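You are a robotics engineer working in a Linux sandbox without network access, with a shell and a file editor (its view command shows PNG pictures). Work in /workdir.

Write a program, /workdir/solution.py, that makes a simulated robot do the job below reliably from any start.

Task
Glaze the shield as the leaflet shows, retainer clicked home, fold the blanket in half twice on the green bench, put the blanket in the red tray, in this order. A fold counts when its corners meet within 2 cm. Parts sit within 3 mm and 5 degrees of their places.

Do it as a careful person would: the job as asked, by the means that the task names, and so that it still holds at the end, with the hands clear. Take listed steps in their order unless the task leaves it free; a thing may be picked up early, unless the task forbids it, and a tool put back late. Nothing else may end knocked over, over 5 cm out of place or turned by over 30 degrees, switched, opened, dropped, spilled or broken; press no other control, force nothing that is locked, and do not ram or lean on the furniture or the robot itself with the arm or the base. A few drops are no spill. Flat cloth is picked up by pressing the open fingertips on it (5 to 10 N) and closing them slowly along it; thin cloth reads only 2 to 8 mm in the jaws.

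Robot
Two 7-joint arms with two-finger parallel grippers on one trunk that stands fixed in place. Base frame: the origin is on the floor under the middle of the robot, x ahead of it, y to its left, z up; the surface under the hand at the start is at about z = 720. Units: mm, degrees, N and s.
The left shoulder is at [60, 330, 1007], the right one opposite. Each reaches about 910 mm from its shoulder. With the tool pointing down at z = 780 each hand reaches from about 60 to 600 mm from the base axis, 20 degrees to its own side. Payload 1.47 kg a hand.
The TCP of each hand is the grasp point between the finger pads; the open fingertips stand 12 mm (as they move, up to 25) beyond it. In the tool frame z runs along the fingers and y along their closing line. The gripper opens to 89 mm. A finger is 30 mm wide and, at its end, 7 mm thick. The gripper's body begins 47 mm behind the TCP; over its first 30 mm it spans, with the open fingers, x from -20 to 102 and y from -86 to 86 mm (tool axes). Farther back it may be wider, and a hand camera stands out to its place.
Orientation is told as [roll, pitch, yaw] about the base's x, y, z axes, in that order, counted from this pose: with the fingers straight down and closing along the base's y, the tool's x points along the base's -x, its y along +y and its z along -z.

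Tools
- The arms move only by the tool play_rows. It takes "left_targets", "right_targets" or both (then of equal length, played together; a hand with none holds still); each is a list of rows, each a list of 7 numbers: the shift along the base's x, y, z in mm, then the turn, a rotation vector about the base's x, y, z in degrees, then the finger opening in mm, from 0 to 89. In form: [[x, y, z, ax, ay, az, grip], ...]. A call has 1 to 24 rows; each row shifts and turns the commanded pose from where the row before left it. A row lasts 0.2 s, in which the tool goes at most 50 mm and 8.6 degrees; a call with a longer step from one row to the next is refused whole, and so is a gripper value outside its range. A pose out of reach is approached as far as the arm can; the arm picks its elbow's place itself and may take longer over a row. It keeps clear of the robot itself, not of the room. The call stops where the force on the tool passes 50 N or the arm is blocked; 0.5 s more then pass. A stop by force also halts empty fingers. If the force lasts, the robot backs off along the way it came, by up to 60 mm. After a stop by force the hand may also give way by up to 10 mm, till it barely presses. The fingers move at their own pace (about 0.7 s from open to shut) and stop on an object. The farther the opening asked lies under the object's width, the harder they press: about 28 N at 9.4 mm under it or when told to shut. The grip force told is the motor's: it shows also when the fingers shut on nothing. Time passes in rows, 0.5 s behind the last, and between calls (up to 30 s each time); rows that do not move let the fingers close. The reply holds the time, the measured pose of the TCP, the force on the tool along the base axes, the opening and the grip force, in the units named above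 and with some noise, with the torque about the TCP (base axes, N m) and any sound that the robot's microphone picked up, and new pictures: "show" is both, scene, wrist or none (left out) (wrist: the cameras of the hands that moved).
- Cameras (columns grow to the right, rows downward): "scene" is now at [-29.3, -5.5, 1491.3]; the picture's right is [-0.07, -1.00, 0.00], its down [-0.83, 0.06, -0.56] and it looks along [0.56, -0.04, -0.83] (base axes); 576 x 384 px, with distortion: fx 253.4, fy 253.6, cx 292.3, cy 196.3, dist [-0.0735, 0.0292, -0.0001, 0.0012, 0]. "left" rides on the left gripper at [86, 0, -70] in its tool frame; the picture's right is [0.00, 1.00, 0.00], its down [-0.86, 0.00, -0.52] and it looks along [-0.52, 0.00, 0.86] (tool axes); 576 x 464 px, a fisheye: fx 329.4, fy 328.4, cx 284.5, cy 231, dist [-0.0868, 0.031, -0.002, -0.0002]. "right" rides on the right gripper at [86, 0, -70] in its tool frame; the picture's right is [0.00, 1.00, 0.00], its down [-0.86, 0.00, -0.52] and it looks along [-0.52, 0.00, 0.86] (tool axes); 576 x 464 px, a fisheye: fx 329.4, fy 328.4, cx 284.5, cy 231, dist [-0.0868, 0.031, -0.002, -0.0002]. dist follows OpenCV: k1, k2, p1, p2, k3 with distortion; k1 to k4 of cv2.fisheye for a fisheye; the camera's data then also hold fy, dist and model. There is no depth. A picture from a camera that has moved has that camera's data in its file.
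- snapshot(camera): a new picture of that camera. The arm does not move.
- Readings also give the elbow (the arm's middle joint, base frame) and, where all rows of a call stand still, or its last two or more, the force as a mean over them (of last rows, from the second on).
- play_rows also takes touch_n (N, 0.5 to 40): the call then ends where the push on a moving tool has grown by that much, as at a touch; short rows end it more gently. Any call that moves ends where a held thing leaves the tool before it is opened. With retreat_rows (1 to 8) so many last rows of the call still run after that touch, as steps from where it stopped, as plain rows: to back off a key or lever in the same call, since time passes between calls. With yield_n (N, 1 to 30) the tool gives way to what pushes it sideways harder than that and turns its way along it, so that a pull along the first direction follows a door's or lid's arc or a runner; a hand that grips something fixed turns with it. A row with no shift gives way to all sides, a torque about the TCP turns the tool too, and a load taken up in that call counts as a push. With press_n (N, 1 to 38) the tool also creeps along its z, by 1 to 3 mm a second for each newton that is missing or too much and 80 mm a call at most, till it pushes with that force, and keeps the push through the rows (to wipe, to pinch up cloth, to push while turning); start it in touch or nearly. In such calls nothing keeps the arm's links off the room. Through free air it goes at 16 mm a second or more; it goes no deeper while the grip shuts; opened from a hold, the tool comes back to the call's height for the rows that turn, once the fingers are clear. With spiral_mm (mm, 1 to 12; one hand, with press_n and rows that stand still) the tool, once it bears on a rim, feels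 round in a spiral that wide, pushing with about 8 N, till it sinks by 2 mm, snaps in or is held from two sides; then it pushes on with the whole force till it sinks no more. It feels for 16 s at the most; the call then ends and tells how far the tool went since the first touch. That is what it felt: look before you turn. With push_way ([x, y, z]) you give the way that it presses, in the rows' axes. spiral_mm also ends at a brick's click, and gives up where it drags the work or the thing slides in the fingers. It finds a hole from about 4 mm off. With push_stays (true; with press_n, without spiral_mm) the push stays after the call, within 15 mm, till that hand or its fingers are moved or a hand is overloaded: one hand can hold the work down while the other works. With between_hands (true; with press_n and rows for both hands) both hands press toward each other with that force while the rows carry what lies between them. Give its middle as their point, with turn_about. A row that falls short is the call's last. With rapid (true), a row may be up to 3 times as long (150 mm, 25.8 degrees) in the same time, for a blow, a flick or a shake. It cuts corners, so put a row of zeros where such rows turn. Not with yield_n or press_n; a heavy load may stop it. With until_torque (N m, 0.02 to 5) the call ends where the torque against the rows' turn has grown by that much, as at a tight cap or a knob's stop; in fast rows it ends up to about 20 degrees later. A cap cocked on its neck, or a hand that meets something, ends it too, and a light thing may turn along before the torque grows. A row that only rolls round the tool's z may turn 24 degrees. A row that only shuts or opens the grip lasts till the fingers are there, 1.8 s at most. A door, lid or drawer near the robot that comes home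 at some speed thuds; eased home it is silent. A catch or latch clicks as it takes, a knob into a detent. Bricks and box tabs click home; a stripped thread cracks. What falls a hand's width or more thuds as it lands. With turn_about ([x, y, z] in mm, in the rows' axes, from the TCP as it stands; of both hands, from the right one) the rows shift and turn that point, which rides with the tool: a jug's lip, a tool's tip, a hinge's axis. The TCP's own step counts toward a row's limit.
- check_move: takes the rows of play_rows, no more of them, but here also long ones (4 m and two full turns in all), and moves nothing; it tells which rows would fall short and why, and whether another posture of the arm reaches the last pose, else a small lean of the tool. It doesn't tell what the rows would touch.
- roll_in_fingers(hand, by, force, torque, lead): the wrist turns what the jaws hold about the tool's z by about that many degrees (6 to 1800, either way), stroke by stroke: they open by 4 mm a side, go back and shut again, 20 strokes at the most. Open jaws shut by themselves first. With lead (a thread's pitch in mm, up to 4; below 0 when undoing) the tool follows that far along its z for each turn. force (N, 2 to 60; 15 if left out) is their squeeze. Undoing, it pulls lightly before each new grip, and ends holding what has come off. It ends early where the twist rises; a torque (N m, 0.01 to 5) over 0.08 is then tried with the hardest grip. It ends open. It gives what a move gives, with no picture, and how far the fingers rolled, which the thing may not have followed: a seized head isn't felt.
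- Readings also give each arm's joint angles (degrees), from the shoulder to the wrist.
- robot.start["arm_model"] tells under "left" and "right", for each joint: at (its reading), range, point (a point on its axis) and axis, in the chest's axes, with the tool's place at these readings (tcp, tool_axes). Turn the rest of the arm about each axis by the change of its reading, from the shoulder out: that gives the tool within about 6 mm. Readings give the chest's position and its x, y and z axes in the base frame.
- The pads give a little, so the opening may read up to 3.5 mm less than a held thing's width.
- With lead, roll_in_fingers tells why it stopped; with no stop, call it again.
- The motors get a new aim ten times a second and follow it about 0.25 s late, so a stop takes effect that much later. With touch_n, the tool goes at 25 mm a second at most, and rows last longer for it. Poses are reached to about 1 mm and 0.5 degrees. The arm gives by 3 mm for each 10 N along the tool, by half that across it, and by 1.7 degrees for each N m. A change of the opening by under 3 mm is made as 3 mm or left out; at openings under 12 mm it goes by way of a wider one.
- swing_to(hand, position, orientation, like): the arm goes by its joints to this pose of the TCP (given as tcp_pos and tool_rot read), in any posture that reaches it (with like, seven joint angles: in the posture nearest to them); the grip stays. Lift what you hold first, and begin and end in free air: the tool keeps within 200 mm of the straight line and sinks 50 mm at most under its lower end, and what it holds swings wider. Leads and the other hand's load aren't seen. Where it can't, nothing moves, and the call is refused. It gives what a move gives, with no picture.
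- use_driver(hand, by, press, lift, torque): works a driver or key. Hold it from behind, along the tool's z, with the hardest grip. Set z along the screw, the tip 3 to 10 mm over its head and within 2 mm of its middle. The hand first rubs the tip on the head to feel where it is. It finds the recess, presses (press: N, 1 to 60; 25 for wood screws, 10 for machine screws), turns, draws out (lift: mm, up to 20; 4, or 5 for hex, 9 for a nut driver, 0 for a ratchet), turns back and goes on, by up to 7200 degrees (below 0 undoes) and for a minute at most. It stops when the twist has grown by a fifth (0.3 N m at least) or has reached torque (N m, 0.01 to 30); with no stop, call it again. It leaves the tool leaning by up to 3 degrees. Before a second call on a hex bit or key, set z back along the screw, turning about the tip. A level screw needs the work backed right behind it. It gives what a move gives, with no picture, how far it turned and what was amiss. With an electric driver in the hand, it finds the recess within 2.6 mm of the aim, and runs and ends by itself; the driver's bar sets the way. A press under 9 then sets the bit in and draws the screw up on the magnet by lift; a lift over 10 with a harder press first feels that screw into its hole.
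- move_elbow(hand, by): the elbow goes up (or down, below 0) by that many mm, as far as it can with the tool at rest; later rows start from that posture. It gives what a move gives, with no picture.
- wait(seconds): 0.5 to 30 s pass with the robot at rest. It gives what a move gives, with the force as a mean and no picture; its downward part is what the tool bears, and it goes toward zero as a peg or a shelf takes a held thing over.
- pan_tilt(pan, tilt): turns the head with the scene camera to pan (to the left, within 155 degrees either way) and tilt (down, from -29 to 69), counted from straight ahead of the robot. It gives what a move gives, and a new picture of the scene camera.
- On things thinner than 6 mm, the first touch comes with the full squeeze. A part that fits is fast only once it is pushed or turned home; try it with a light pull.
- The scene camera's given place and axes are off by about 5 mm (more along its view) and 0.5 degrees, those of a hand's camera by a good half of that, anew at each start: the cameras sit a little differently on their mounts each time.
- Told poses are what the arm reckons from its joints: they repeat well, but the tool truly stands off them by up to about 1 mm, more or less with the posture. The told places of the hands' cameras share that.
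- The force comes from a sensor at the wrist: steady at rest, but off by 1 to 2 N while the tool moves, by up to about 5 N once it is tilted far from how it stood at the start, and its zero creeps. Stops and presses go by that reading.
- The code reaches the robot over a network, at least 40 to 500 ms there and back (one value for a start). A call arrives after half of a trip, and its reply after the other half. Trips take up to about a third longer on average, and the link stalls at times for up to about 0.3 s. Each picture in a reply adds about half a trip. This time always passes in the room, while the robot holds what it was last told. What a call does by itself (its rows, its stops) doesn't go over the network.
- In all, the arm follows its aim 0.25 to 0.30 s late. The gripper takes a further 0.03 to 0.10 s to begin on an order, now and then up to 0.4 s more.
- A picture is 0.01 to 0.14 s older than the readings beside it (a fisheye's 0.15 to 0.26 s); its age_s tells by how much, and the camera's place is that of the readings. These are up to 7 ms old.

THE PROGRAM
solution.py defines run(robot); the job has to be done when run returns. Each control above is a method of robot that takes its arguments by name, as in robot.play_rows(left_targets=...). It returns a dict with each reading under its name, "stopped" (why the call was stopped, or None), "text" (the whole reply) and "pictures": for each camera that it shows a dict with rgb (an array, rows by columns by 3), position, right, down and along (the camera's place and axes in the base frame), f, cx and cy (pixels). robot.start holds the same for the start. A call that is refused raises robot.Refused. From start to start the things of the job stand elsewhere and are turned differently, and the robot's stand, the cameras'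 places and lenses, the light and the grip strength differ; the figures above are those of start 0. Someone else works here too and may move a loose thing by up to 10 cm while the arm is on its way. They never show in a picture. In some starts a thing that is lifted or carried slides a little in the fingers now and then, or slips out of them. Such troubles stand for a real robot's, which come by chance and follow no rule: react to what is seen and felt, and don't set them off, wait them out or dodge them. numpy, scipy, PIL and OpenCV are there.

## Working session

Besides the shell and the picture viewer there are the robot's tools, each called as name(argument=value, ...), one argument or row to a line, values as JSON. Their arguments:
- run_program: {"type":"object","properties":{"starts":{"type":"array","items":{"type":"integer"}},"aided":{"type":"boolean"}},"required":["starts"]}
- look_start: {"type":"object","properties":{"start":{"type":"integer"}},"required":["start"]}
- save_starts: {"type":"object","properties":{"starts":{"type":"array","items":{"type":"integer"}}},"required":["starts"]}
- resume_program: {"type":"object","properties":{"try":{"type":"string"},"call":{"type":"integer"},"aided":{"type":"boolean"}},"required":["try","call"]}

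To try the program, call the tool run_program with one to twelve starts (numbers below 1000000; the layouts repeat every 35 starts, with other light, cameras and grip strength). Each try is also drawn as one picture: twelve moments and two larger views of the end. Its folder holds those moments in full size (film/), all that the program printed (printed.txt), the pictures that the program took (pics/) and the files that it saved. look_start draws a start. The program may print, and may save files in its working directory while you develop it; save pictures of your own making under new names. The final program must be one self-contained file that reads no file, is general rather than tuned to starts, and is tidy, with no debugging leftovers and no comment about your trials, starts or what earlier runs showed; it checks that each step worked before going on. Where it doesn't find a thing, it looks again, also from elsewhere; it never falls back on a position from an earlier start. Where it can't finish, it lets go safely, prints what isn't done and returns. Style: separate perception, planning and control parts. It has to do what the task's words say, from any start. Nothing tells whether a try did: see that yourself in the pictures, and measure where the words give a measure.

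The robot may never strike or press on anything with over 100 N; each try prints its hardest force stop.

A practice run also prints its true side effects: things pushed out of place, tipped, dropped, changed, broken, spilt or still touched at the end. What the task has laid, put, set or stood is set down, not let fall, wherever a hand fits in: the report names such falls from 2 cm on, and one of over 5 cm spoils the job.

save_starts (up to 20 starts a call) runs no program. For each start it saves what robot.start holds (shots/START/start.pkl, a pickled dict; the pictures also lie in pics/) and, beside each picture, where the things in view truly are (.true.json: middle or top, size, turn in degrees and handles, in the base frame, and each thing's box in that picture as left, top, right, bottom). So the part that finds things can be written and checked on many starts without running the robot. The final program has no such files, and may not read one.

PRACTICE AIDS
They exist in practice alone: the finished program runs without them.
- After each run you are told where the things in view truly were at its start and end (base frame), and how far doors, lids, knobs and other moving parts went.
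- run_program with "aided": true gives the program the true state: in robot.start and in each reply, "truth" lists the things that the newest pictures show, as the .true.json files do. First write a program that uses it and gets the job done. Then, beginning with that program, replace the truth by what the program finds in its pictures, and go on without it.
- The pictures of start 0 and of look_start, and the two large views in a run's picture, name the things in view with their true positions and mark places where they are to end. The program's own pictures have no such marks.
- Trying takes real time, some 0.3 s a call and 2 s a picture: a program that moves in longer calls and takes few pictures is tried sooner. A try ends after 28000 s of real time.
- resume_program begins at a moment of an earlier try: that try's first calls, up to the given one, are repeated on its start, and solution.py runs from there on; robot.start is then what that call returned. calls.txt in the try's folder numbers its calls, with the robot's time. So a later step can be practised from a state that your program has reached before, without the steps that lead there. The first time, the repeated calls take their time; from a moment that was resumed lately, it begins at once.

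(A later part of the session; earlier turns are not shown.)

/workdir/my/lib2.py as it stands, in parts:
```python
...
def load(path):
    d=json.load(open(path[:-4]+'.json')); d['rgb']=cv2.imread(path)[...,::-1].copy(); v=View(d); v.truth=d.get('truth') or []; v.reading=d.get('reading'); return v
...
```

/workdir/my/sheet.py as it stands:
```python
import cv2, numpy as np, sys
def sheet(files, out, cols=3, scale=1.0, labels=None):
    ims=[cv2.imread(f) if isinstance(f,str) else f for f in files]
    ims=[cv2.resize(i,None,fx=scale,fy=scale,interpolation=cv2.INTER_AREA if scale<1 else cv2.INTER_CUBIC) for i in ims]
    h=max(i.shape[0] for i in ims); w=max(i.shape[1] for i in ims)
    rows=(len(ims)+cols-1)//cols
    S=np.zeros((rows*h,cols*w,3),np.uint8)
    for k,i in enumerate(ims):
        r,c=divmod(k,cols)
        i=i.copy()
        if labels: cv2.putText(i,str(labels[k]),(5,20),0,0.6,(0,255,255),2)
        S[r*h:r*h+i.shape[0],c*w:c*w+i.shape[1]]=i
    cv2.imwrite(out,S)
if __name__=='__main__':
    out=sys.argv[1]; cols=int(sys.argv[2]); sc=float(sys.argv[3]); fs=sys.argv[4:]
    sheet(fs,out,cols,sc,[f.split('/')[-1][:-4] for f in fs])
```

View /workdir/my/a.png

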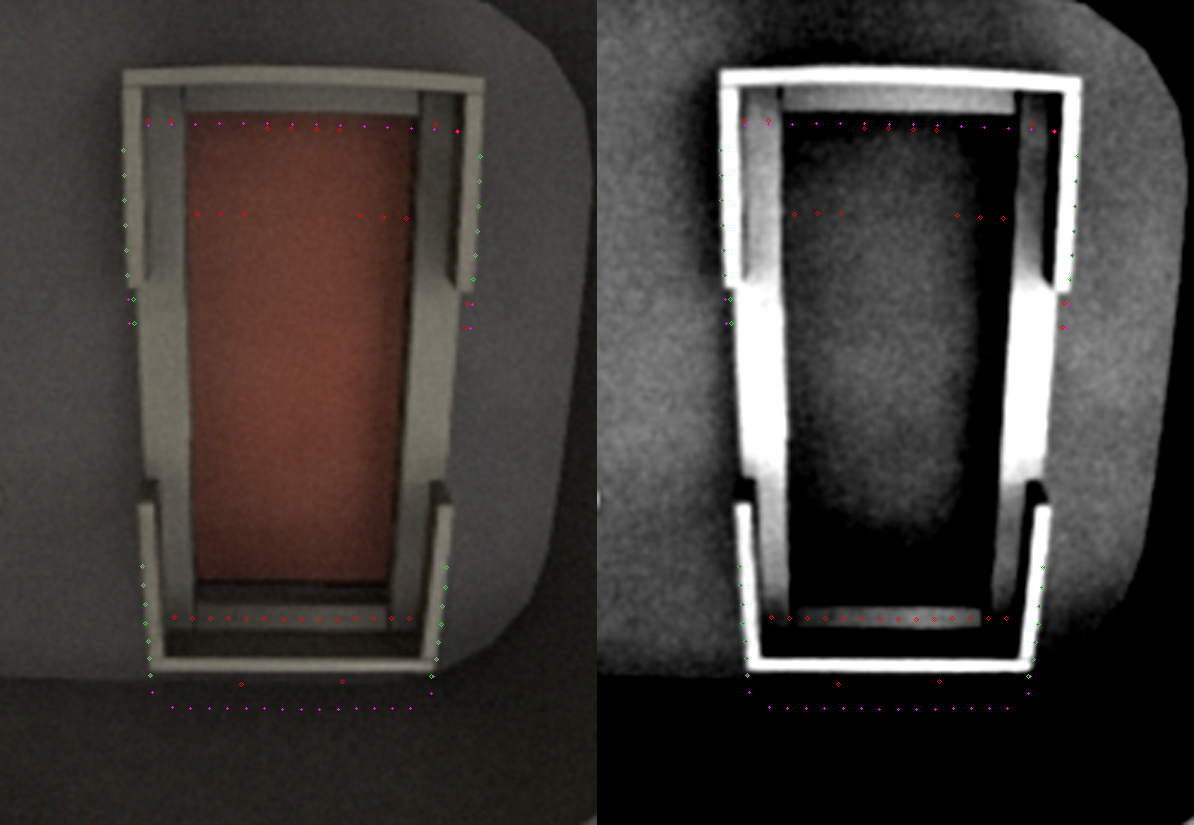

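```bash
cd /workdir && python3 my/sheet.py my/a.png 4 0.7 runs/039_start80/v/0{48,49,50,51,52,53,54,55,56,57,58,59}_left.png
```

```text
(no output)
```

View /workdir/my/a.png

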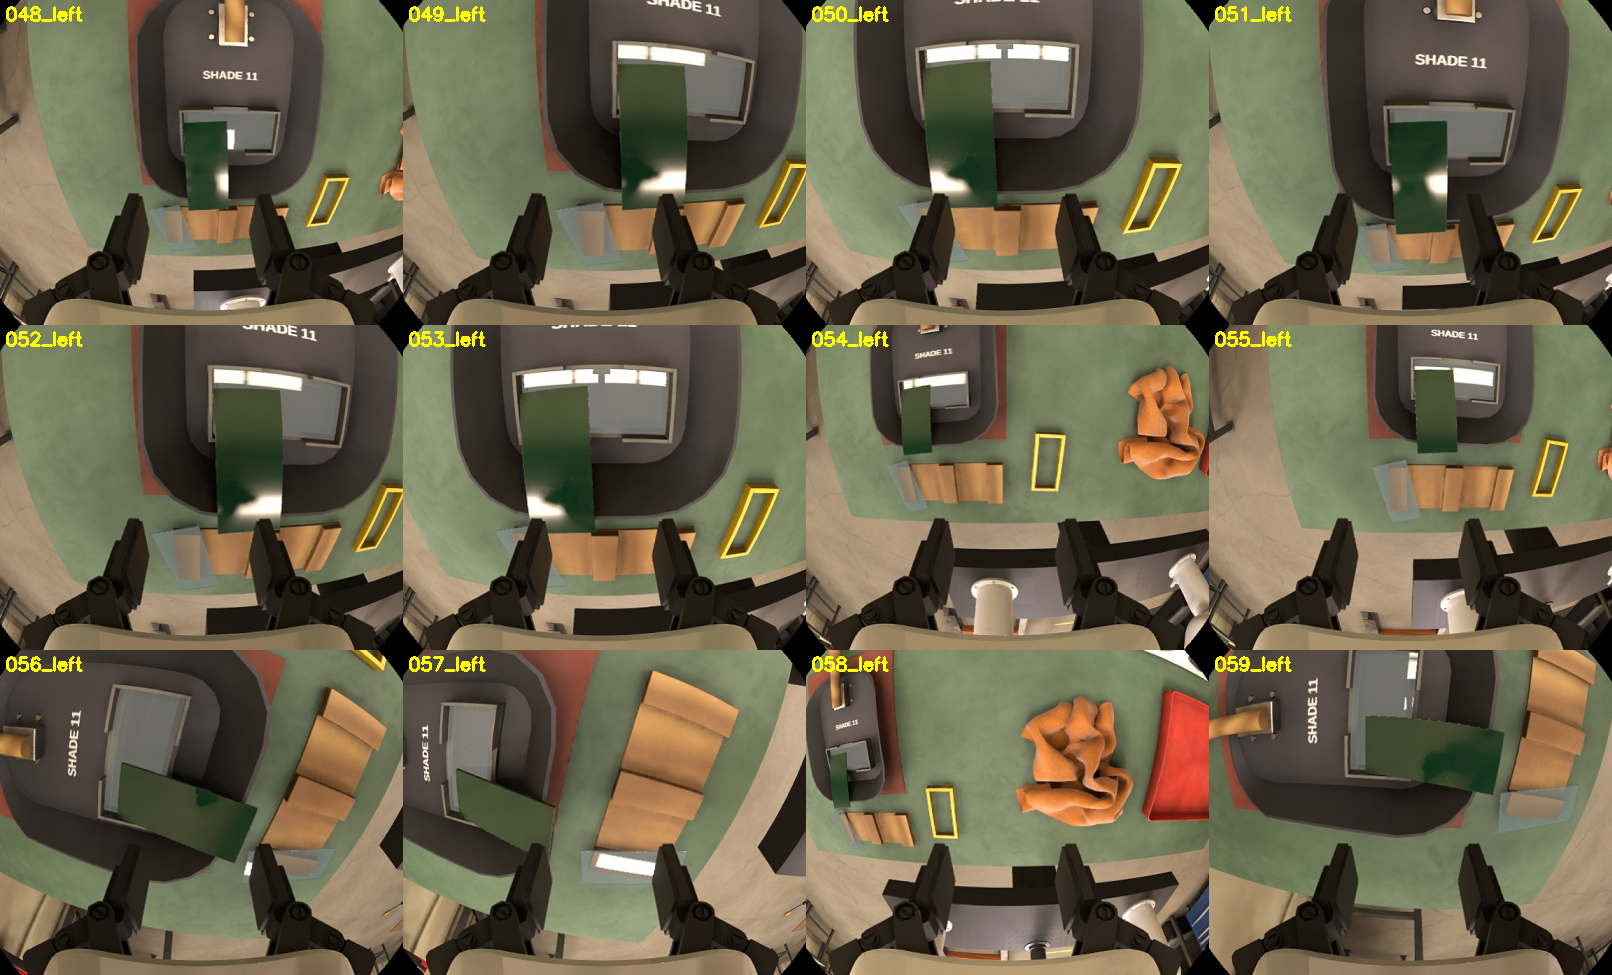

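```bash
cd /workdir && ls runs/039_start72/v | grep png | tr '\n' ' '; python3 my/sheet.py my/a.png 4 0.7 $(ls runs/039_start72/v/*_left.png | awk 'NR==17||NR==18||NR==19||NR==20||NR==25||NR==26||NR==28||NR==29||NR==32||NR==35||NR==38||NR==41')
```

```text
003_left.png 004_left.png 005_left.png 006_left.png 007_left.png 008_left.png 014_left.png 015_left.png 016_left.png 022_left.png 032_left.png 033_left.png 034_left.png 040_left.png 041_left.png 047_left.png 048_left.png 049_left.png 055_left.png 056_left.png 057_left.png 063_left.png 064_left.png 065_left.png 072_left.png 078_left.png 079_left.png 080_left.png 086_left.png 087_left.png 088_left.png 094_left.png 095_left.png 096_left.png 102_left.png 103_left.png 104_left.png 112_left.png 113_left.png 114_left.png 115_left.png 116_left.png 117_left.png 118_left.png 119_left.png 120_left.png 121_left.png 122_left.png 123_left.png 124_left.png 125_left.png 126_left.png 127_left.png 128_left.png 129_left.png 130_left.png 
```

View /workdir/my/a.png

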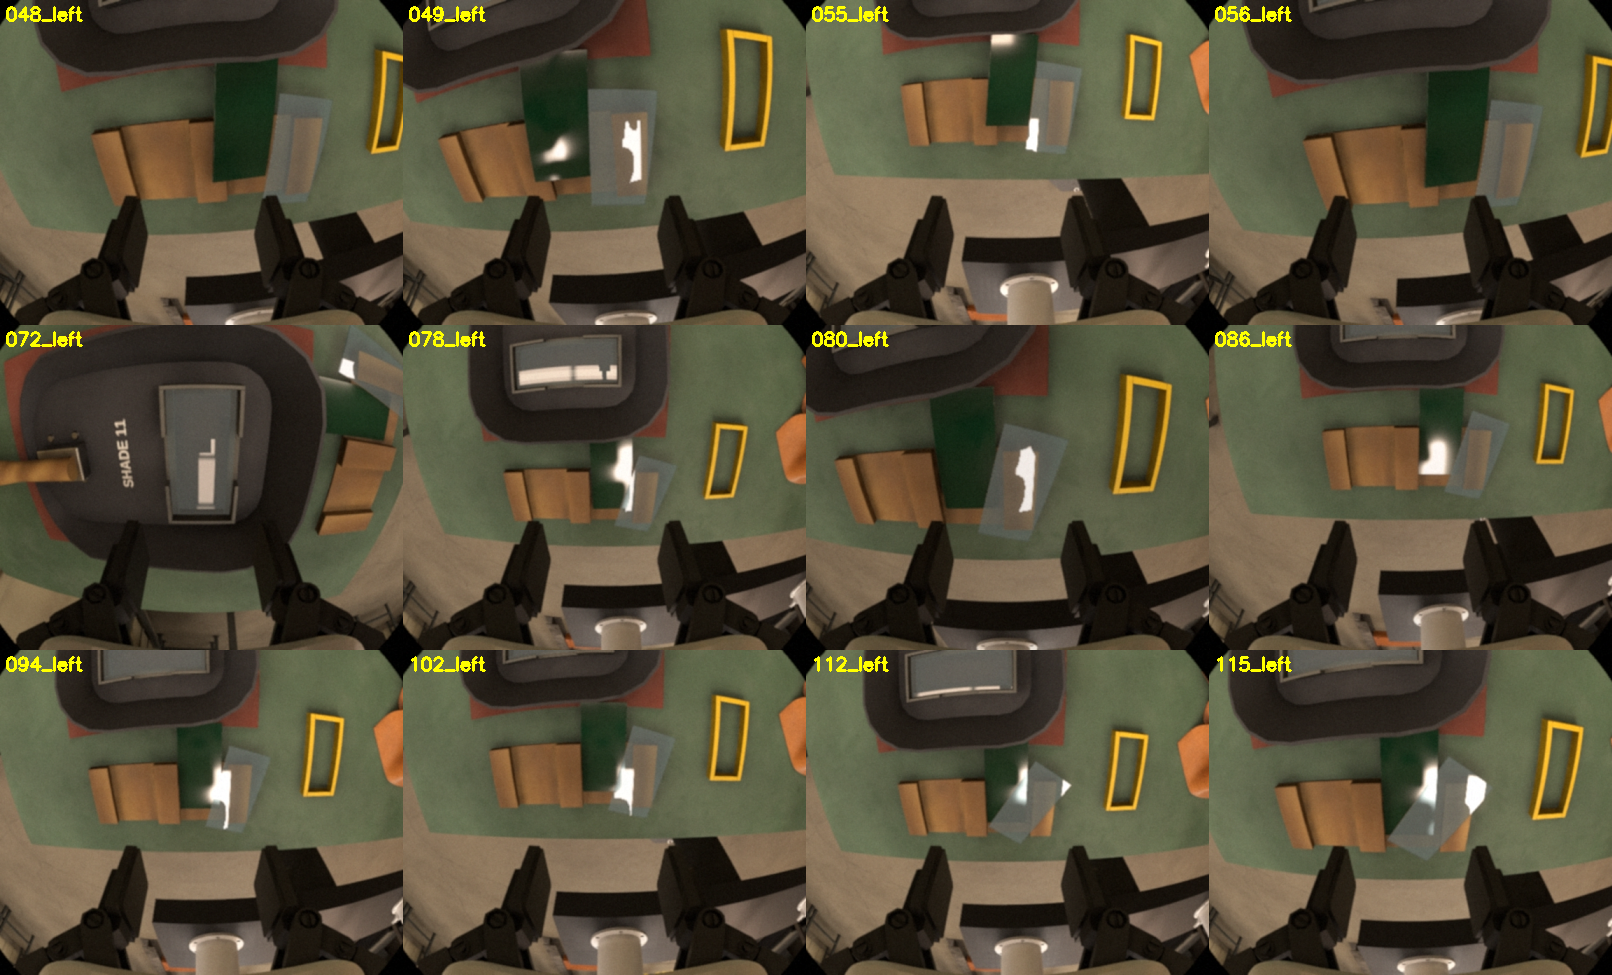

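```bash
cd /workdir && cat > my/slips.py <<'E'
import sys,glob,re
for d in sorted(glob.glob('/workdir/runs/0[2-9]*_start*')):
    if d.split('/')[-1][:3]<sys.argv[1]: continue
    try: L=open(d+'/log.txt').read().split('\n')
    except: continue
    S=None; out=[]; bad=False
    for l in L:
        if l.startswith('S ['): S=[float(x) for x in re.findall(r'[\d.]+',l)]
        if l.startswith('GLAZED') or l.startswith('END'): break
        if l.startswith('measured') and bad:
            m=re.search(r'(\w+) \(array\(\[(.*?)\]\), (\S+), (\S+)\) (\S+)',l)
            if m:
                p=[float(x) for x in m.group(2).split(',')]; out.append('%s(%d,%d,%d y%d t%d s%s)'%(m.group(1)[0],p[0]-S[0],p[1]-S[1],p[2]-720,float(m.group(3)),float(m.group(4)),m.group(5)[1:]))
            else: out.append('none')
        if l.startswith('dragged'): out.append('DRAG')
        if l.startswith('ATTEMPT'):
            w=l.split(); 
            if w[4]=='False': bad=True; out.append('slip' if w[3]=='True' else 'miss')
            elif bad: out.append('OK |'); bad=False
    if out: print(d.split('/')[-1],' '.join(out))
E
python3 my/slips.py 024 | cut -c1-700; python3 - <<'E'
import json
d=json.load(open('/workdir/runs/039_start80/v/050_left.json'))
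for t in d['truth']: print(t)
E
```

```text
026_start35 miss r(-204,-228,8 y46 t1 s.99) slip r(-235,-194,7 y42 t0 s.97) OK |
026_start37 miss r(-276,-221,10 y2 t2 s.98) slip r(-214,-204,9 y3 t0 s.97) OK |
026_start41 slip c(-93,25,25 y106 t0 s.91) slip c(-279,81,13 y8 t0 s.97) OK | slip f(-92,21,27 y146 t0 s.89) slip f(-267,-14,13 y7 t0 s.92) slip f(-265,-14,11 y6 t1 s.79) OK | slip f(-265,-13,15 y7 t0 s.87) slip f(-107,21,27 y115 t1 s.89) miss f(-109,18,27 y116 t19 s.92) DRAG miss f(-101,0,27 y115 t3 s.91) slip f(-265,-14,13 y7 t0 s.90) slip f(-265,-14,13 y7 t0 s.90) slip f(-106,21,27 y157 t0 s.89) miss f(-105,7,26 y170 t17 s.94) DRAG miss f(-102,2,25 y-3 t18 s.93) DRAG miss f(-102,0,24 y1 t18 s.86) slip f(-101,-4,23 y3 t17 s.85) slip none none none none f(-233,-44,8 y54 t29 s.28) f(-219,-37,20 y36 t26 s.47) f(-224,-39,13 y31 t20 s.49) none none
026_start43 miss c(-268,75,12 y0 t0 s.91) slip c(-266,77,14 y0 t1 s.98) OK |
026_start44 slip f(-219,0,34 y2 t21 s.93) slip f(-272,-6,14 y3 t1 s.89) OK | slip c(-97,26,25 y144 t0 s.87) slip c(-279,-93,12 y-1 t0 s.89) OK | slip r(-105,20,27 y171 t4 s.93) slip r(-260,-204,7 y171 t1 s.99) slip r(-259,-204,7 y172 t1 s.99) OK |
026_start46 slip c(-274,69,16 y175 t1 s.99) miss c(-274,63,15 y175 t1 s.97) miss c(-275,59,16 y173 t18 s.99) miss c(-275,56,13 y173 t17 s.00) DRAG miss c(-274,65,15 y173 t1 s.97) OK | slip r(-200,-170,10 y29 t0 s.91) OK |
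030_start62 miss c(-264,-91,13 y4 t0 s.00) slip c(-266,-96,12 y5 t1 s.00) slip c(-101,3,25 y0 t0 s.00) slip c(-264,-96,13 y5 t1 s.00) OK |
030_start64 slip f(-115,25,24 y123 t10 s.86) DRAG miss f(-110,19,24 y128 t9 s.81) slip f(-260,-19,16 y55 t0 s.94) slip f(-84,29,26 y91 t0 s.90) slip f(-277,-8,15 y177 t0 s.93) OK | slip
030_start65 slip c(-90,32,28 y94 t18 s.89) miss c(-95,32,25 y93 t17 s.95) slip c(-277,-93,13 y172 t0 s.00) slip c(-98,-3,26 y90 t5 s.81) slip c(-275,-94,13 y172 t0 s.00) OK |
030_start66 slip c(-211,60,34 y3 t21 s.97) miss c(-211,60,34 y3 t21 s.98) slip c(-268,77,13 y2 t0 s.97) OK |
030_start67 miss r(-255,-207,7 y81 t1 s.98) slip r(-328,-242,8 y87 t1 s.99) OK |
030_start69 slip f(-96,26,26 y127 t0 s.91) slip f(-265,-9,13 y173 t1 s.94) OK |
038_start72 slip f(-104,24,24 y123 t3 s.89) slip f(-262,-12,14 y3 t0 s.94) OK | slip c(-212,81,31 y167 t21 s.99) miss c(-212,81,31 y167 t21 s.99) slip c(-268,68,13 y176 t0 s.00) OK |
038_start75 slip f(-103,0,28 y91 t2 s.92) slip f(-264,-15,15 y176 t2 s.91) slip f(-98,44,29 y0 t0 s.93) slip f(-264,-15,16 y177 t2 s.96) slip f(-264,-16,16 y-2 t2 s.92) OK | slip c(-140,0,37 y8 t15 s.74) slip c(-264,-90,15 y2 t1 s.95) OK | slip
038_start76 miss r(-320,-439,8 y100 t1 s.99) slip r(-314,-371,8 y101 t1 s.00) OK |
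038_start77 miss c(-269,67,13 y-1 t0 s.99) slip c(-268,78,12 y175 t0 s.00) OK |
038_start79 miss r(-192,-197,7 y176 t1 s.99) slip r(-258,-205,8 y172 t1 s.00) OK |
038_start80 slip f(-264,-9,13 y2 t0 s.93) OK | slip r(-108,-4,32 y1 t1 s.97) r(-109,-4,31 y2 t1 s.96) r(-109,-5,30 y2 t0 s.97) r(-108,-4,32 y1 t0 s.91) r(-109,-4,30 y2 t0 s.95) r(-109,-5,31 y1 t0 s.99) r(-108,-4,31 y1 t0 s.96) r(-108,-4,31 y1 t0 s.97) r(-109,-4,30 y2 t0 s.94) r(-108,-4,31 y1 t0 s.98) r(-108,-3,32 y2 t0 s.99) r(-110,-4,30 y1 t0 s.99) r(-108,-4,32 y1 t1 s.91) r(-108,-4,31 y1 t0 s.96) r(-109,-4,30 y1 t0 s.93) r(-109,-4,31 y1 t1 s.90) r(-108,-4,31 y1 t0 s.91) r(-109,-4,30 y1 t0 s.91) r(-108,-4,32 y1 t0 s.94) r(-108,-4,32 y2 t1 s.99) r(-109,-4,31 y1 t0 s.98)
039_start72 slip f(-235,-39,11 y174 t13 s.84) miss f(-239,-39,10 y174 t15 s.71) miss f(-235,-39,11 y174 t15 s.80) miss f(-237,-50,3 y0 t2 s.69) DRAG miss f(-239,-49,3 y0 t0 s.76) miss f(-237,-48,5 y0 t1 s.80) miss f(-238,-49,4 y0 t0 s.76) miss f(-235,-49,5 y179 t4 s.54) f(-240,-48,4 y-179 t0 s.54) f(-239,-48,3 y0 t3 s.55) f(-238,-49,5 y-179 t0 s.55) f(-246,-48,11 y-179 t10 s.45) f(-238,-48,4 y-179 t1 s.58)
039_start75 slip r(-90,42,28 y167 t7 s.99) slip r(-94,-150,13 y167 t1 s.96) miss r(-7,-183,9 y168 t0 s.93) slip r(-94,-159,11 y0 t1 s.99) OK |
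039_start78 miss c(-271,-108,14 y0 t0 s.88) slip c(-270,-95,15 y0 t0 s.97) OK |
039_start80 slip f(-165,23,26 y4 t7 s.50) f(-176,24,24 y1 t14 s.49) none f(-168,47,16 y36 t5 s.17)
039_start83 slip c(-234,59,13 y3 t20 s.96) miss c(-234,59,11 y3 t19 s.91) miss c(-234,65,12 y3 t1 s.96) slip c(-265,72,12 y0 t1 s.00) OK | slip c(-141,-16,33 y1 t17 s.86) slip c(-270,-94,11 y0 t0 s.96) OK | slip r(-265,-162,12 y55 t6 s.98) OK |
{'name': 'cover lens', 'centre': [556.0, 413.0, 734.0], 'size': [108.0, 50.0, 2.0], 'yaw': -90.0, 'tilt': 0, 'foot_top_z': [733.0, 735.0]}
{'name': 'cover lens', 'centre': [380.0, 490.0, 733.0], 'size': [108.0, 50.0, 2.0], 'yaw': 14.0, 'tilt': 0, 'foot_top_z': [732.0, 734.0]}
{'name': 'filter lens', 'centre': [516.0, 440.0, 754.0], 'size': [108.0, 50.0, 3.0], 'yaw': 3.0, 'tilt': 18, 'foot_top_z': [735.0, 773.0]}
{'name': 'lens retainer', 'centre': [427.0, 229.0, 726.0], 'size': [108.0, 50.0, 13.0], 'yaw': -1.0, 'tilt': 0, 'foot_top_z': [720.0, 733.0]}
{'name': 'blanket', 'centre': [518.0, -18.0, 742.0], 'corners': [[434.0, 83.0, 736.0], [431.0, -122.0, 722.0], [640.0, -63.0, 721.0], [583.0, 83.0, 722.0]], 'top_z': 806.0, 'own_corners': [[548.0, 44.0, 721.0], [640.0, -63.0, 721.0], [426.0, -76.0, 721.0], [472.0, 95.0, 721.0]], 'lies_open': 0.25}
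{'name': 'green bench', 'top': [645.0, 80.0, 720.0], 'size': [1200.0, 700.0], 'yaw': -90.0}
{'name': 'blanket tray', 'top': [560.0, -310.0, 724.0], 'size': [264.0, 264.0], 'yaw': -90.0}
{'name': 'hand shield', 'centre': [655.0, 414.0, 744.0], 'size': [205.0, 362.0, 42.0], 'yaw': -90.0, 'tilt': 0, 'foot_top_z': [723.0, 765.0]}
{'name': 'red tray', 'centre': [560.0, -310.0, 737.0], 'size': [270.0, 270.0, 35.0], 'yaw': -90.0, 'tilt': 0, 'foot_top_z': [720.0, 755.0]}
```

```bash
cd /workdir && cat mk.sh && wc -l src/*.py && cat src/a_head.py src/b_cam.py
```

```text
#!/bin/bash
# mk.sh experiment : builds a development solution
cd /workdir/src; cat a_head.py b_cam.py e_parts.py d_outline.py f_reach.py g_glplan.py g_clplan.py h_hands.py i_glaze.py j_fold.py k_main.py dev.py x_a.py $1.py > ../solution.py
cd ..; python3 -c "import ast;ast.parse(open('solution.py').read())"
   112 src/a_head.py
   102 src/b_cam.py
   122 src/c_ctl.py
   199 src/d_outline.py
    46 src/dev.py
   169 src/e_parts.py
    51 src/f_reach.py
   180 src/g_clplan.py
   125 src/g_glplan.py
   130 src/h_hands.py
   313 src/i_glaze.py
   492 src/j_fold.py
    35 src/k_main.py
    23 src/x_10.py
    89 src/x_11.py
    20 src/x_12.py
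    41 src/x_13.py
    30 src/x_16.py
    13 src/x_17.py
     8 src/x_18.py
    12 src/x_20.py
     7 src/x_21.py
    12 src/x_22.py
    11 src/x_23.py
    40 src/x_24.py
    45 src/x_25.py
     5 src/x_25b.py
     6 src/x_26.py
    17 src/x_27.py
    26 src/x_28.py
    54 src/x_29.py
    44 src/x_a.py
    10 src/x_gl.py
     5 src/x_t.py
  2594 total
import copy
import itertools
from collections import namedtuple

import cv2
import numpy as np
from scipy import ndimage, optimize
from scipy.spatial.transform import Rotation

BENCH_Z = 720.0
HANDS = ("left", "right")
SIDE = {"left": 1, "right": -1}
OTHER = {"left": "right", "right": "left"}


class Trouble(Exception):
    """A step that did not work and cannot be put right."""


def note(*words):
    pass


# ---------------------------------------------------------------- geometry

def unit(v):
    v = np.asarray(v, float)
    return v / max(np.linalg.norm(v), 1e-9)


def heading(v):
    return float(np.degrees(np.arctan2(v[1], v[0])))


def towards(degrees):
    return np.array([np.cos(np.radians(degrees)), np.sin(np.radians(degrees))])


def across(v):
    return np.array([-v[1], v[0]])


def wrap(angle, period=360.0):
    return (angle + period / 2) % period - period / 2


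def at(xy, z):
    return np.array([xy[0], xy[1], z], float)


def turn(rotvec):
    return Rotation.from_rotvec(rotvec, degrees=True).as_matrix()


TOOL_DOWN = np.diag([-1.0, 1.0, -1.0])


class Pose(namedtuple("Pose", "p yaw lean")):
    """A TCP place, the turn about the fingers (not wrapped) and the fingers' lean from straight down."""

    def __new__(cls, p, yaw, lean=(0.0, 0.0)):
        return super().__new__(cls, np.array(p, float), float(yaw), np.array(lean, float))

    @classmethod
    def of(cls, p, axes, near_yaw):
        lean = unit(axes[:2, 2]) * np.degrees(np.arccos(np.clip(-axes[2, 2], -1, 1)))
        yaw = heading((turn([-lean[1], lean[0], 0]) @ axes @ TOOL_DOWN)[:, 0])
        return cls(p, near_yaw + wrap(yaw - near_yaw), lean)

    @property
    def axes(self):
        return turn([self.lean[1], -self.lean[0], 0]) @ turn([0, 0, self.yaw]) @ TOOL_DOWN

    def shifted(self, dx=0.0, dy=0.0, dz=0.0):
        return Pose(self.p + [dx, dy, dz], self.yaw, self.lean)

    def with_z(self, z):
        return Pose(at(self.p, z), self.yaw, self.lean)

    def blend(self, other, share):
        return Pose(*(a + (b - a) * share for a, b in zip(self, other)))



class Box(namedtuple("Box", "centre axes size")):
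    """A rigid part: its middle, its axes as columns (along, across, up) and its measures."""

    @classmethod
    def level(cls, centre, yaw, size):
        return cls(np.array(centre, float), turn([0, 0, yaw]), np.array(size, float))

    @property
    def yaw(self):
        return heading(self.axes[:, 0])

    @property
    def tilt(self):
        return float(np.degrees(np.arccos(np.clip(self.axes[2, 2], -1, 1))))

    def point(self, local):
        return self.centre + np.asarray(local, float) @ self.axes.T

    def local(self, point):
        return (np.asarray(point, float) - self.centre) @ self.axes

    def changed(self, change):
        """Shifted (mm) and turned (degrees) along its own axes."""
        return Box(self.point(change[:3]), self.axes @ turn(change[3:]), self.size)

    def facing(self, yaw):
        """The same box, its long axis counted the way that lies nearer to this yaw."""
        return self if abs(wrap(self.yaw - yaw)) <= 90 else self.changed([0, 0, 0, 0, 0, 180])

# -------------------------------------------------------------- perception

class Grid:
    """A level window on the bench, as a picture whose rows run along `ahead` and columns to its left."""

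    def __init__(self, centre, half, step, yaw=0.0):
        self.centre, self.step = np.array(centre[:2], float), step
        self.axes = np.array([towards(yaw), towards(yaw + 90)])
        self.shape = tuple(2 * int(round(h / step)) + 1 for h in np.broadcast_to(half, 2))
        self.middle = (np.array(self.shape) - 1) / 2
        self.xy = self.place(np.moveaxis(np.indices(self.shape), 0, -1))

    def place(self, cell):
        return self.centre + ((np.asarray(cell, float) - self.middle) * self.step) @ self.axes

    def cell(self, xy):
        return (np.asarray(xy, float)[..., :2] - self.centre) @ self.axes.T / self.step + self.middle

    def points(self, z):
        return np.dstack([self.xy, np.full(self.shape, float(z))])


class View:
    """One picture with its camera model."""

    def __init__(self, picture):
        self.rgb = np.asarray(picture["rgb"], np.float32)
        self.origin = np.array(picture["position"], float)
        u, _, vt = np.linalg.svd(np.array([picture["right"], picture["down"], picture["along"]], float))
        self.axes = u @ vt
        self.focal = np.array([picture["f"], picture.get("fy", picture["f"])], float)
        self.centre = np.array([picture["cx"], picture["cy"]], float)
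        self.dist = np.array(picture.get("dist", np.zeros(5)), float)
        self.fisheye = picture.get("model") == "fisheye"

    def remounted(self, mount):
        """The same picture from a camera shifted (mm) and turned (degrees) along its own axes."""
        other = copy.copy(self)
        other.origin, other.axes = self.origin + mount[:3] @ self.axes, turn(mount[3:]) @ self.axes
        return other

    def project(self, points):
        x, y, z = np.moveaxis((np.asarray(points, float) - self.origin) @ self.axes.T, -1, 0)
        k = self.dist
        if self.fisheye:
            r = np.hypot(x, y) + 1e-9
            t = np.minimum(np.arctan2(r, z), 1.5)
            gain = t * (1 + t ** 2 * (k[0] + t ** 2 * (k[1] + t ** 2 * (k[2] + t ** 2 * k[3])))) / r
            flat = x * gain, y * gain
        else:
            x, y = (np.clip(v / np.maximum(z, 1e-3), -2, 2) for v in (x, y))
            r2 = x * x + y * y
            gain = 1 + r2 * (k[0] + r2 * (k[1] + r2 * k[4]))
            flat = (x * gain + 2 * k[2] * x * y + k[3] * (r2 + 2 * x * x),
                    y * gain + 2 * k[3] * x * y + k[2] * (r2 + 2 * y * y))
        return np.stack(flat, -1) * self.focal + self.centre

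    def sample(self, points, image=None):
        """The picture's values at a 2-d array of points; zero outside the picture."""
        uv = self.project(points).astype(np.float32)
        return cv2.remap(self.rgb if image is None else image, uv[..., 0], uv[..., 1], cv2.INTER_LINEAR)

    def top(self, grid, z, image=None):
        return self.sample(grid.points(z), image)


def hues(rgb, blur=0.8):
    """Log ratios of red to green and of green to blue, and the brightness."""
    soft = cv2.GaussianBlur(rgb, (0, 0), blur) + 3.0
    logs = np.log(soft)
    return logs[..., 0] - logs[..., 1], logs[..., 1] - logs[..., 2], soft.max(-1)


def colour_classes(rgb):
    """Masks of the bench's, the blanket's, the tray's, the mat's and the retainer's colours."""
    rg, gb, bright = hues(rgb)
    lit = bright > 22
    green = lit & (rg < 0.02) & (gb > 0.14) & (gb < 0.6)
    if green.sum() > 0.03 * green.size:
        rg = rg - np.clip(np.median(rg[green]) + 0.13, -0.1, 0.1)
        gb = gb - np.clip(np.median(gb[green]) - 0.31, -0.1, 0.1)
        lit = bright > np.where(rg > 0.2, 0.55, 0.35) * np.median(bright[green])
    yellow = lit & (gb > 0.75) & (rg < 0.42) & (gb > 0.45 + 2.2 * rg)
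    red = lit & (rg > 0.75) & (gb < 0.62 * rg)
    mat = lit & (rg > 0.36) & (rg <= 0.75) & (gb < 0.62 * rg)
    cloth = lit & (rg > 0.2) & (rg + gb > 0.56) & ~yellow & ~red & ~mat
    bench = lit & (rg <= 0.2) & (gb - rg > 0.22) & (gb < 0.75)
    return dict(bench=bench, cloth=cloth, red=red, mat=mat, yellow=yellow)


def disc(radius):
    size = 2 * int(round(radius)) + 1
    return cv2.getStructuringElement(cv2.MORPH_ELLIPSE, (size, size))


def largest_blob(mask):
    labels, count = ndimage.label(mask)
    if not count:
        return mask
    return labels == 1 + np.argmax(np.bincount(labels.ravel())[1:])
```

```bash
cd /workdir && cat src/e_parts.py
```

```text
PART_SIZE = {"cover": (108, 50, 2), "filter": (108, 50, 3), "retainer": (108, 50, 13), "pocket": (115, 57, 0)}
RIM_Z = BENCH_Z + 24.0
POCKET_DEPTH = 11.0
NOTCH = 20.0

# Each pattern is a list of rectangular bands: inner and outer distance from the part's edge, and weight.
PATTERNS = {"cover": [(-25, -1, 1.0), (2, 9, -1.0)],
            "filter": [(-25, -1, 1.0), (2, 9, -1.0)],
            "retainer": [(-7, 0, 1.0), (-25, -12, -0.5), (5, 12, -0.5)],
            "pocket": [(-3.5, 0, 1.0), (2, 10, -1.0)]}


def ramp(value, low, high):
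    return np.clip((value - low) / (high - low), 0, 1)


def bench_colour(view):
    green = colour_classes(view.rgb)["bench"]
    return np.median(view.rgb[green], 0) if green.mean() > 0.03 else None


def likeness(rgb, kind, bench):
    """How much each pixel looks like this kind of part, from 0 to 1."""
    r, g, b = np.moveaxis((cv2.GaussianBlur(rgb, (0, 0), 0.7) + 2) / (bench + 2), -1, 0)
    if kind == "cover":
        like = ramp(b, 0.68, 0.88) * ramp(b / g, 1.0, 1.1) * ramp(r / b, 1.5, 1.25)
    elif kind == "filter":
        like = ramp(g / r, 1.12, 1.35) * ramp(g, 0.12, 0.2) * ramp(g / b, 0.85, 1.0)
    elif kind == "retainer":
        like = ramp(g / b, 1.15, 1.5) * ramp(g * g / (b * r), 0.9, 1.08) * ramp(r / g, 1.0, 1.2) * ramp(r, 0.3, 0.5)
    else:
        like = ramp(g, 0.45, 1.0)
    return like.astype(np.float32)


def match(views, kind, bench, grid, z, yaws):
    """How well the kind's pattern fits at each cell of the grid, and at which yaw."""
    seen = np.mean([view.top(grid, z, likeness(view.rgb, kind, bench)) for view in views], 0).astype(np.float32)
    half = np.array(PART_SIZE[kind][:2]) / 2
    cells = Grid((0, 0), np.hypot(*(half + 12)), grid.step, heading(grid.axes[0])).xy
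    scores = []
    for yaw in yaws:
        beyond = (np.abs(cells @ np.array([towards(yaw), towards(yaw + 90)]).T) - half).max(-1)
        kernel = 0
        for inner, outer, weight in PATTERNS[kind]:
            band = ramp(np.minimum(beyond - inner, outer - beyond), -grid.step / 2, grid.step / 2)
            kernel = kernel + weight * band / band.sum()
        scores.append(cv2.filter2D(seen, -1, kernel.astype(np.float32), borderType=cv2.BORDER_REPLICATE))
    return np.max(scores, 0), np.asarray(yaws)[np.argmax(scores, 0)]


def candidates(views, kind, bench, grid, heights, yaws=range(0, 180, 5), least=0.35):
    """Level boxes where the kind's pattern fits, the best first."""
    found = []
    for z in heights:
        score, yaw = match(views, kind, bench, grid, z, yaws)
        peaks = (score == ndimage.maximum_filter(score, int(40 / grid.step))) & (score > least)
        found += [(score[cell], Box.level(at(grid.place(cell), z), yaw[cell], PART_SIZE[kind]))
                  for cell in zip(*np.nonzero(peaks))]
    kept = []
    for score, box in sorted(found, key=lambda pair: -pair[0]):
        if all(np.linalg.norm((box.centre - other.centre)[:2]) > 35 for _, other in kept):
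            kept.append((score, box))
    return kept


def edge_marks(box, kind, eye):
    """Points on the edges that bound the box as seen from `eye`, in its own axes, with their outward ways."""
    half, eye = box.size / 2, box.local(eye)
    points, ways = [], []
    for axis, sign in itertools.product((0, 1), (-1, 1)):
        for along in np.linspace(4 - half[1 - axis], half[1 - axis] - 4, (14, 26)[axis]):
            if kind != "pocket" or axis == 0 or abs(along) > NOTCH + 3:
                point = np.array([along, along, -half[2] if sign * eye[axis] > half[axis] else half[2]])
                point[axis] = sign * half[axis]
                points.append(point)
                ways.append(sign * np.eye(3)[axis])
    return np.array(points), np.array(ways)


def find_edges(view, like, box, kind, scope):
    """Where the picture shows each mark's edge, looking `scope` mm to both sides of it."""
    marks, ways = edge_marks(box, kind, view.origin)
    pixels = view.project(box.point(marks))
    tangents = view.project(box.point(marks + np.cross([0, 0, 1], ways))) - pixels
    normals = tangents[:, ::-1] * [1, -1] / np.linalg.norm(tangents, axis=1, keepdims=True)
    scale = np.sum((view.project(box.point(marks + ways)) - pixels) * normals, 1, keepdims=True)
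    normals, steps = normals * np.sign(scale), np.arange(-30, 30.1, 0.25)
    lines = (pixels[:, None] + normals[:, None] * steps[:, None]).astype(np.float32)

    def slope(image, blur):
        profile = np.mean([cv2.remap(image, *np.moveaxis(lines + (k * tangents[:, None]).astype(np.float32), -1, 0),
                                     cv2.INTER_LINEAR, borderMode=cv2.BORDER_REPLICATE) for k in (-1.2, 0, 1.2)], 0)
        return ndimage.gaussian_filter1d(profile, 4 * blur, axis=1, order=1) * 10 * blur

    drop = -slope(like, 1.2)
    if kind == "filter" and scope < 5:
        clarity = np.linalg.norm(slope(np.log(view.rgb + 8), 0.7), axis=-1)
        strength = clarity * (0.5 + 0.5 * ramp(drop, 0.02, 0.1))
    else:
        clarity = drop
        strength = np.linalg.norm(slope(view.rgb, 0.6), axis=-1) * ramp(drop, 0.02, 0.1) if scope <= 1 else drop
    nearness = np.maximum(1 - (steps / np.maximum(scope * np.abs(scale), 1.5)) ** 2, 0)
    best = np.argmax(strength * nearness ** 0.15, 1)
    height, width = like.shape
    good = (clarity[np.arange(len(best)), best] > 0.12) & np.all((pixels > 4) & (pixels < (width - 4, height - 4)), 1)
    return marks, normals, pixels + normals * steps[best, None], good


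def fit_box(views, kind, bench, box, slack, mount_slack=None, usable=None, scopes=(7, 4, 2, 1)):
    """Fits a box, and the camera's mount if asked, to the edges in the views.

    `slack` tells how far each of the six changes is expected to go. Returns the box, the change of the
    mount and the share of the marks that lie on an edge."""
    slack = np.r_[slack, np.zeros(6) if mount_slack is None else mount_slack, 0.4]
    free, change = slack > 0, np.zeros(13)
    likes = [likeness(view.rgb, kind, bench) for view in views]

    def misses(values, edges):
        change[free] = values
        moved, mount, bloom = box.changed(change[:6]), change[6:12], change[12]
        return [np.sum((view.remounted(mount).project(moved.point(marks)) - seen) * normals, 1) + bloom
                for view, (marks, normals, seen, _) in zip(views, edges)]

    for scope in scopes:
        edges = [find_edges(view.remounted(change[6:12]), like, box.changed(change[:6]), kind, scope)
                 for view, like in zip(views, likes)]
        marks, good = (np.concatenate([edge[k] for edge in edges]) for k in (0, 3))
        wanted = np.ones(len(marks), bool) if usable is None else usable(marks)
        noise = 0.35 * scope

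        def cost(values):
            off = np.concatenate(misses(values, edges))[good & wanted] / noise
            return np.r_[np.sign(off) * np.sqrt(np.log1p(off ** 2)), 2 * values / slack[free]]

        change[free] = optimize.least_squares(cost, change[free].copy(), max_nfev=25).x
    on_edge = good & (np.abs(np.concatenate(misses(change[free].copy(), edges))) < 1.0)
    return box.changed(change[:6]), change[6:12], float(on_edge[wanted].mean())


def locate_part(views, kind, bench, guess):
    """The part's pose near a guess, however it is tilted, and the share of its edges that were seen."""
    heights = guess.centre[2] + np.arange(-12, 25, 6)
    starts = candidates(views, kind, bench, Grid(guess.centre, 110, 1.5), heights[heights > BENCH_Z], least=0.2)
    starts.sort(key=lambda pair: np.linalg.norm((pair[1].centre - guess.centre)[:2]) - 100 * pair[0])
    best, most = None, 0.0
    for (_, start), (roll, pitch) in itertools.product(starts[:2], itertools.product((0, -20, 20), (0, -15, 15))):
        box, _, share = fit_box(views, kind, bench, start.changed([0, 0, 0, roll, pitch, 0]), [15, 15, 15, 20, 15, 15],
                                scopes=(10, 6, 4, 3, 2, 1))
        if share > most + 0.03 and box.centre[2] > BENCH_Z - 3 and box.tilt < 60:
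            best, most = box, share
        if most > 0.88:
            break
    return best, most


def locate_held(view, kind, bench, guess):
    """The part between the fingers, which may have slid or tipped in them."""
    best, most = guess, 0.0
    for shift, pitch in itertools.product((0, -10, 10), (0, -12, 12)):
        box, _, share = fit_box([view], kind, bench, guess.changed([shift, 0, 0, 0, pitch, 0]), [6, 0.5, 3, 2, 4, 0.4],
                                usable=lambda marks: (marks[:, 0] < -20) | (marks[:, 0] > 53))
        if share > most + 0.08:
            best, most = box, share
        if most > 0.8:
            break
    return best, most
```

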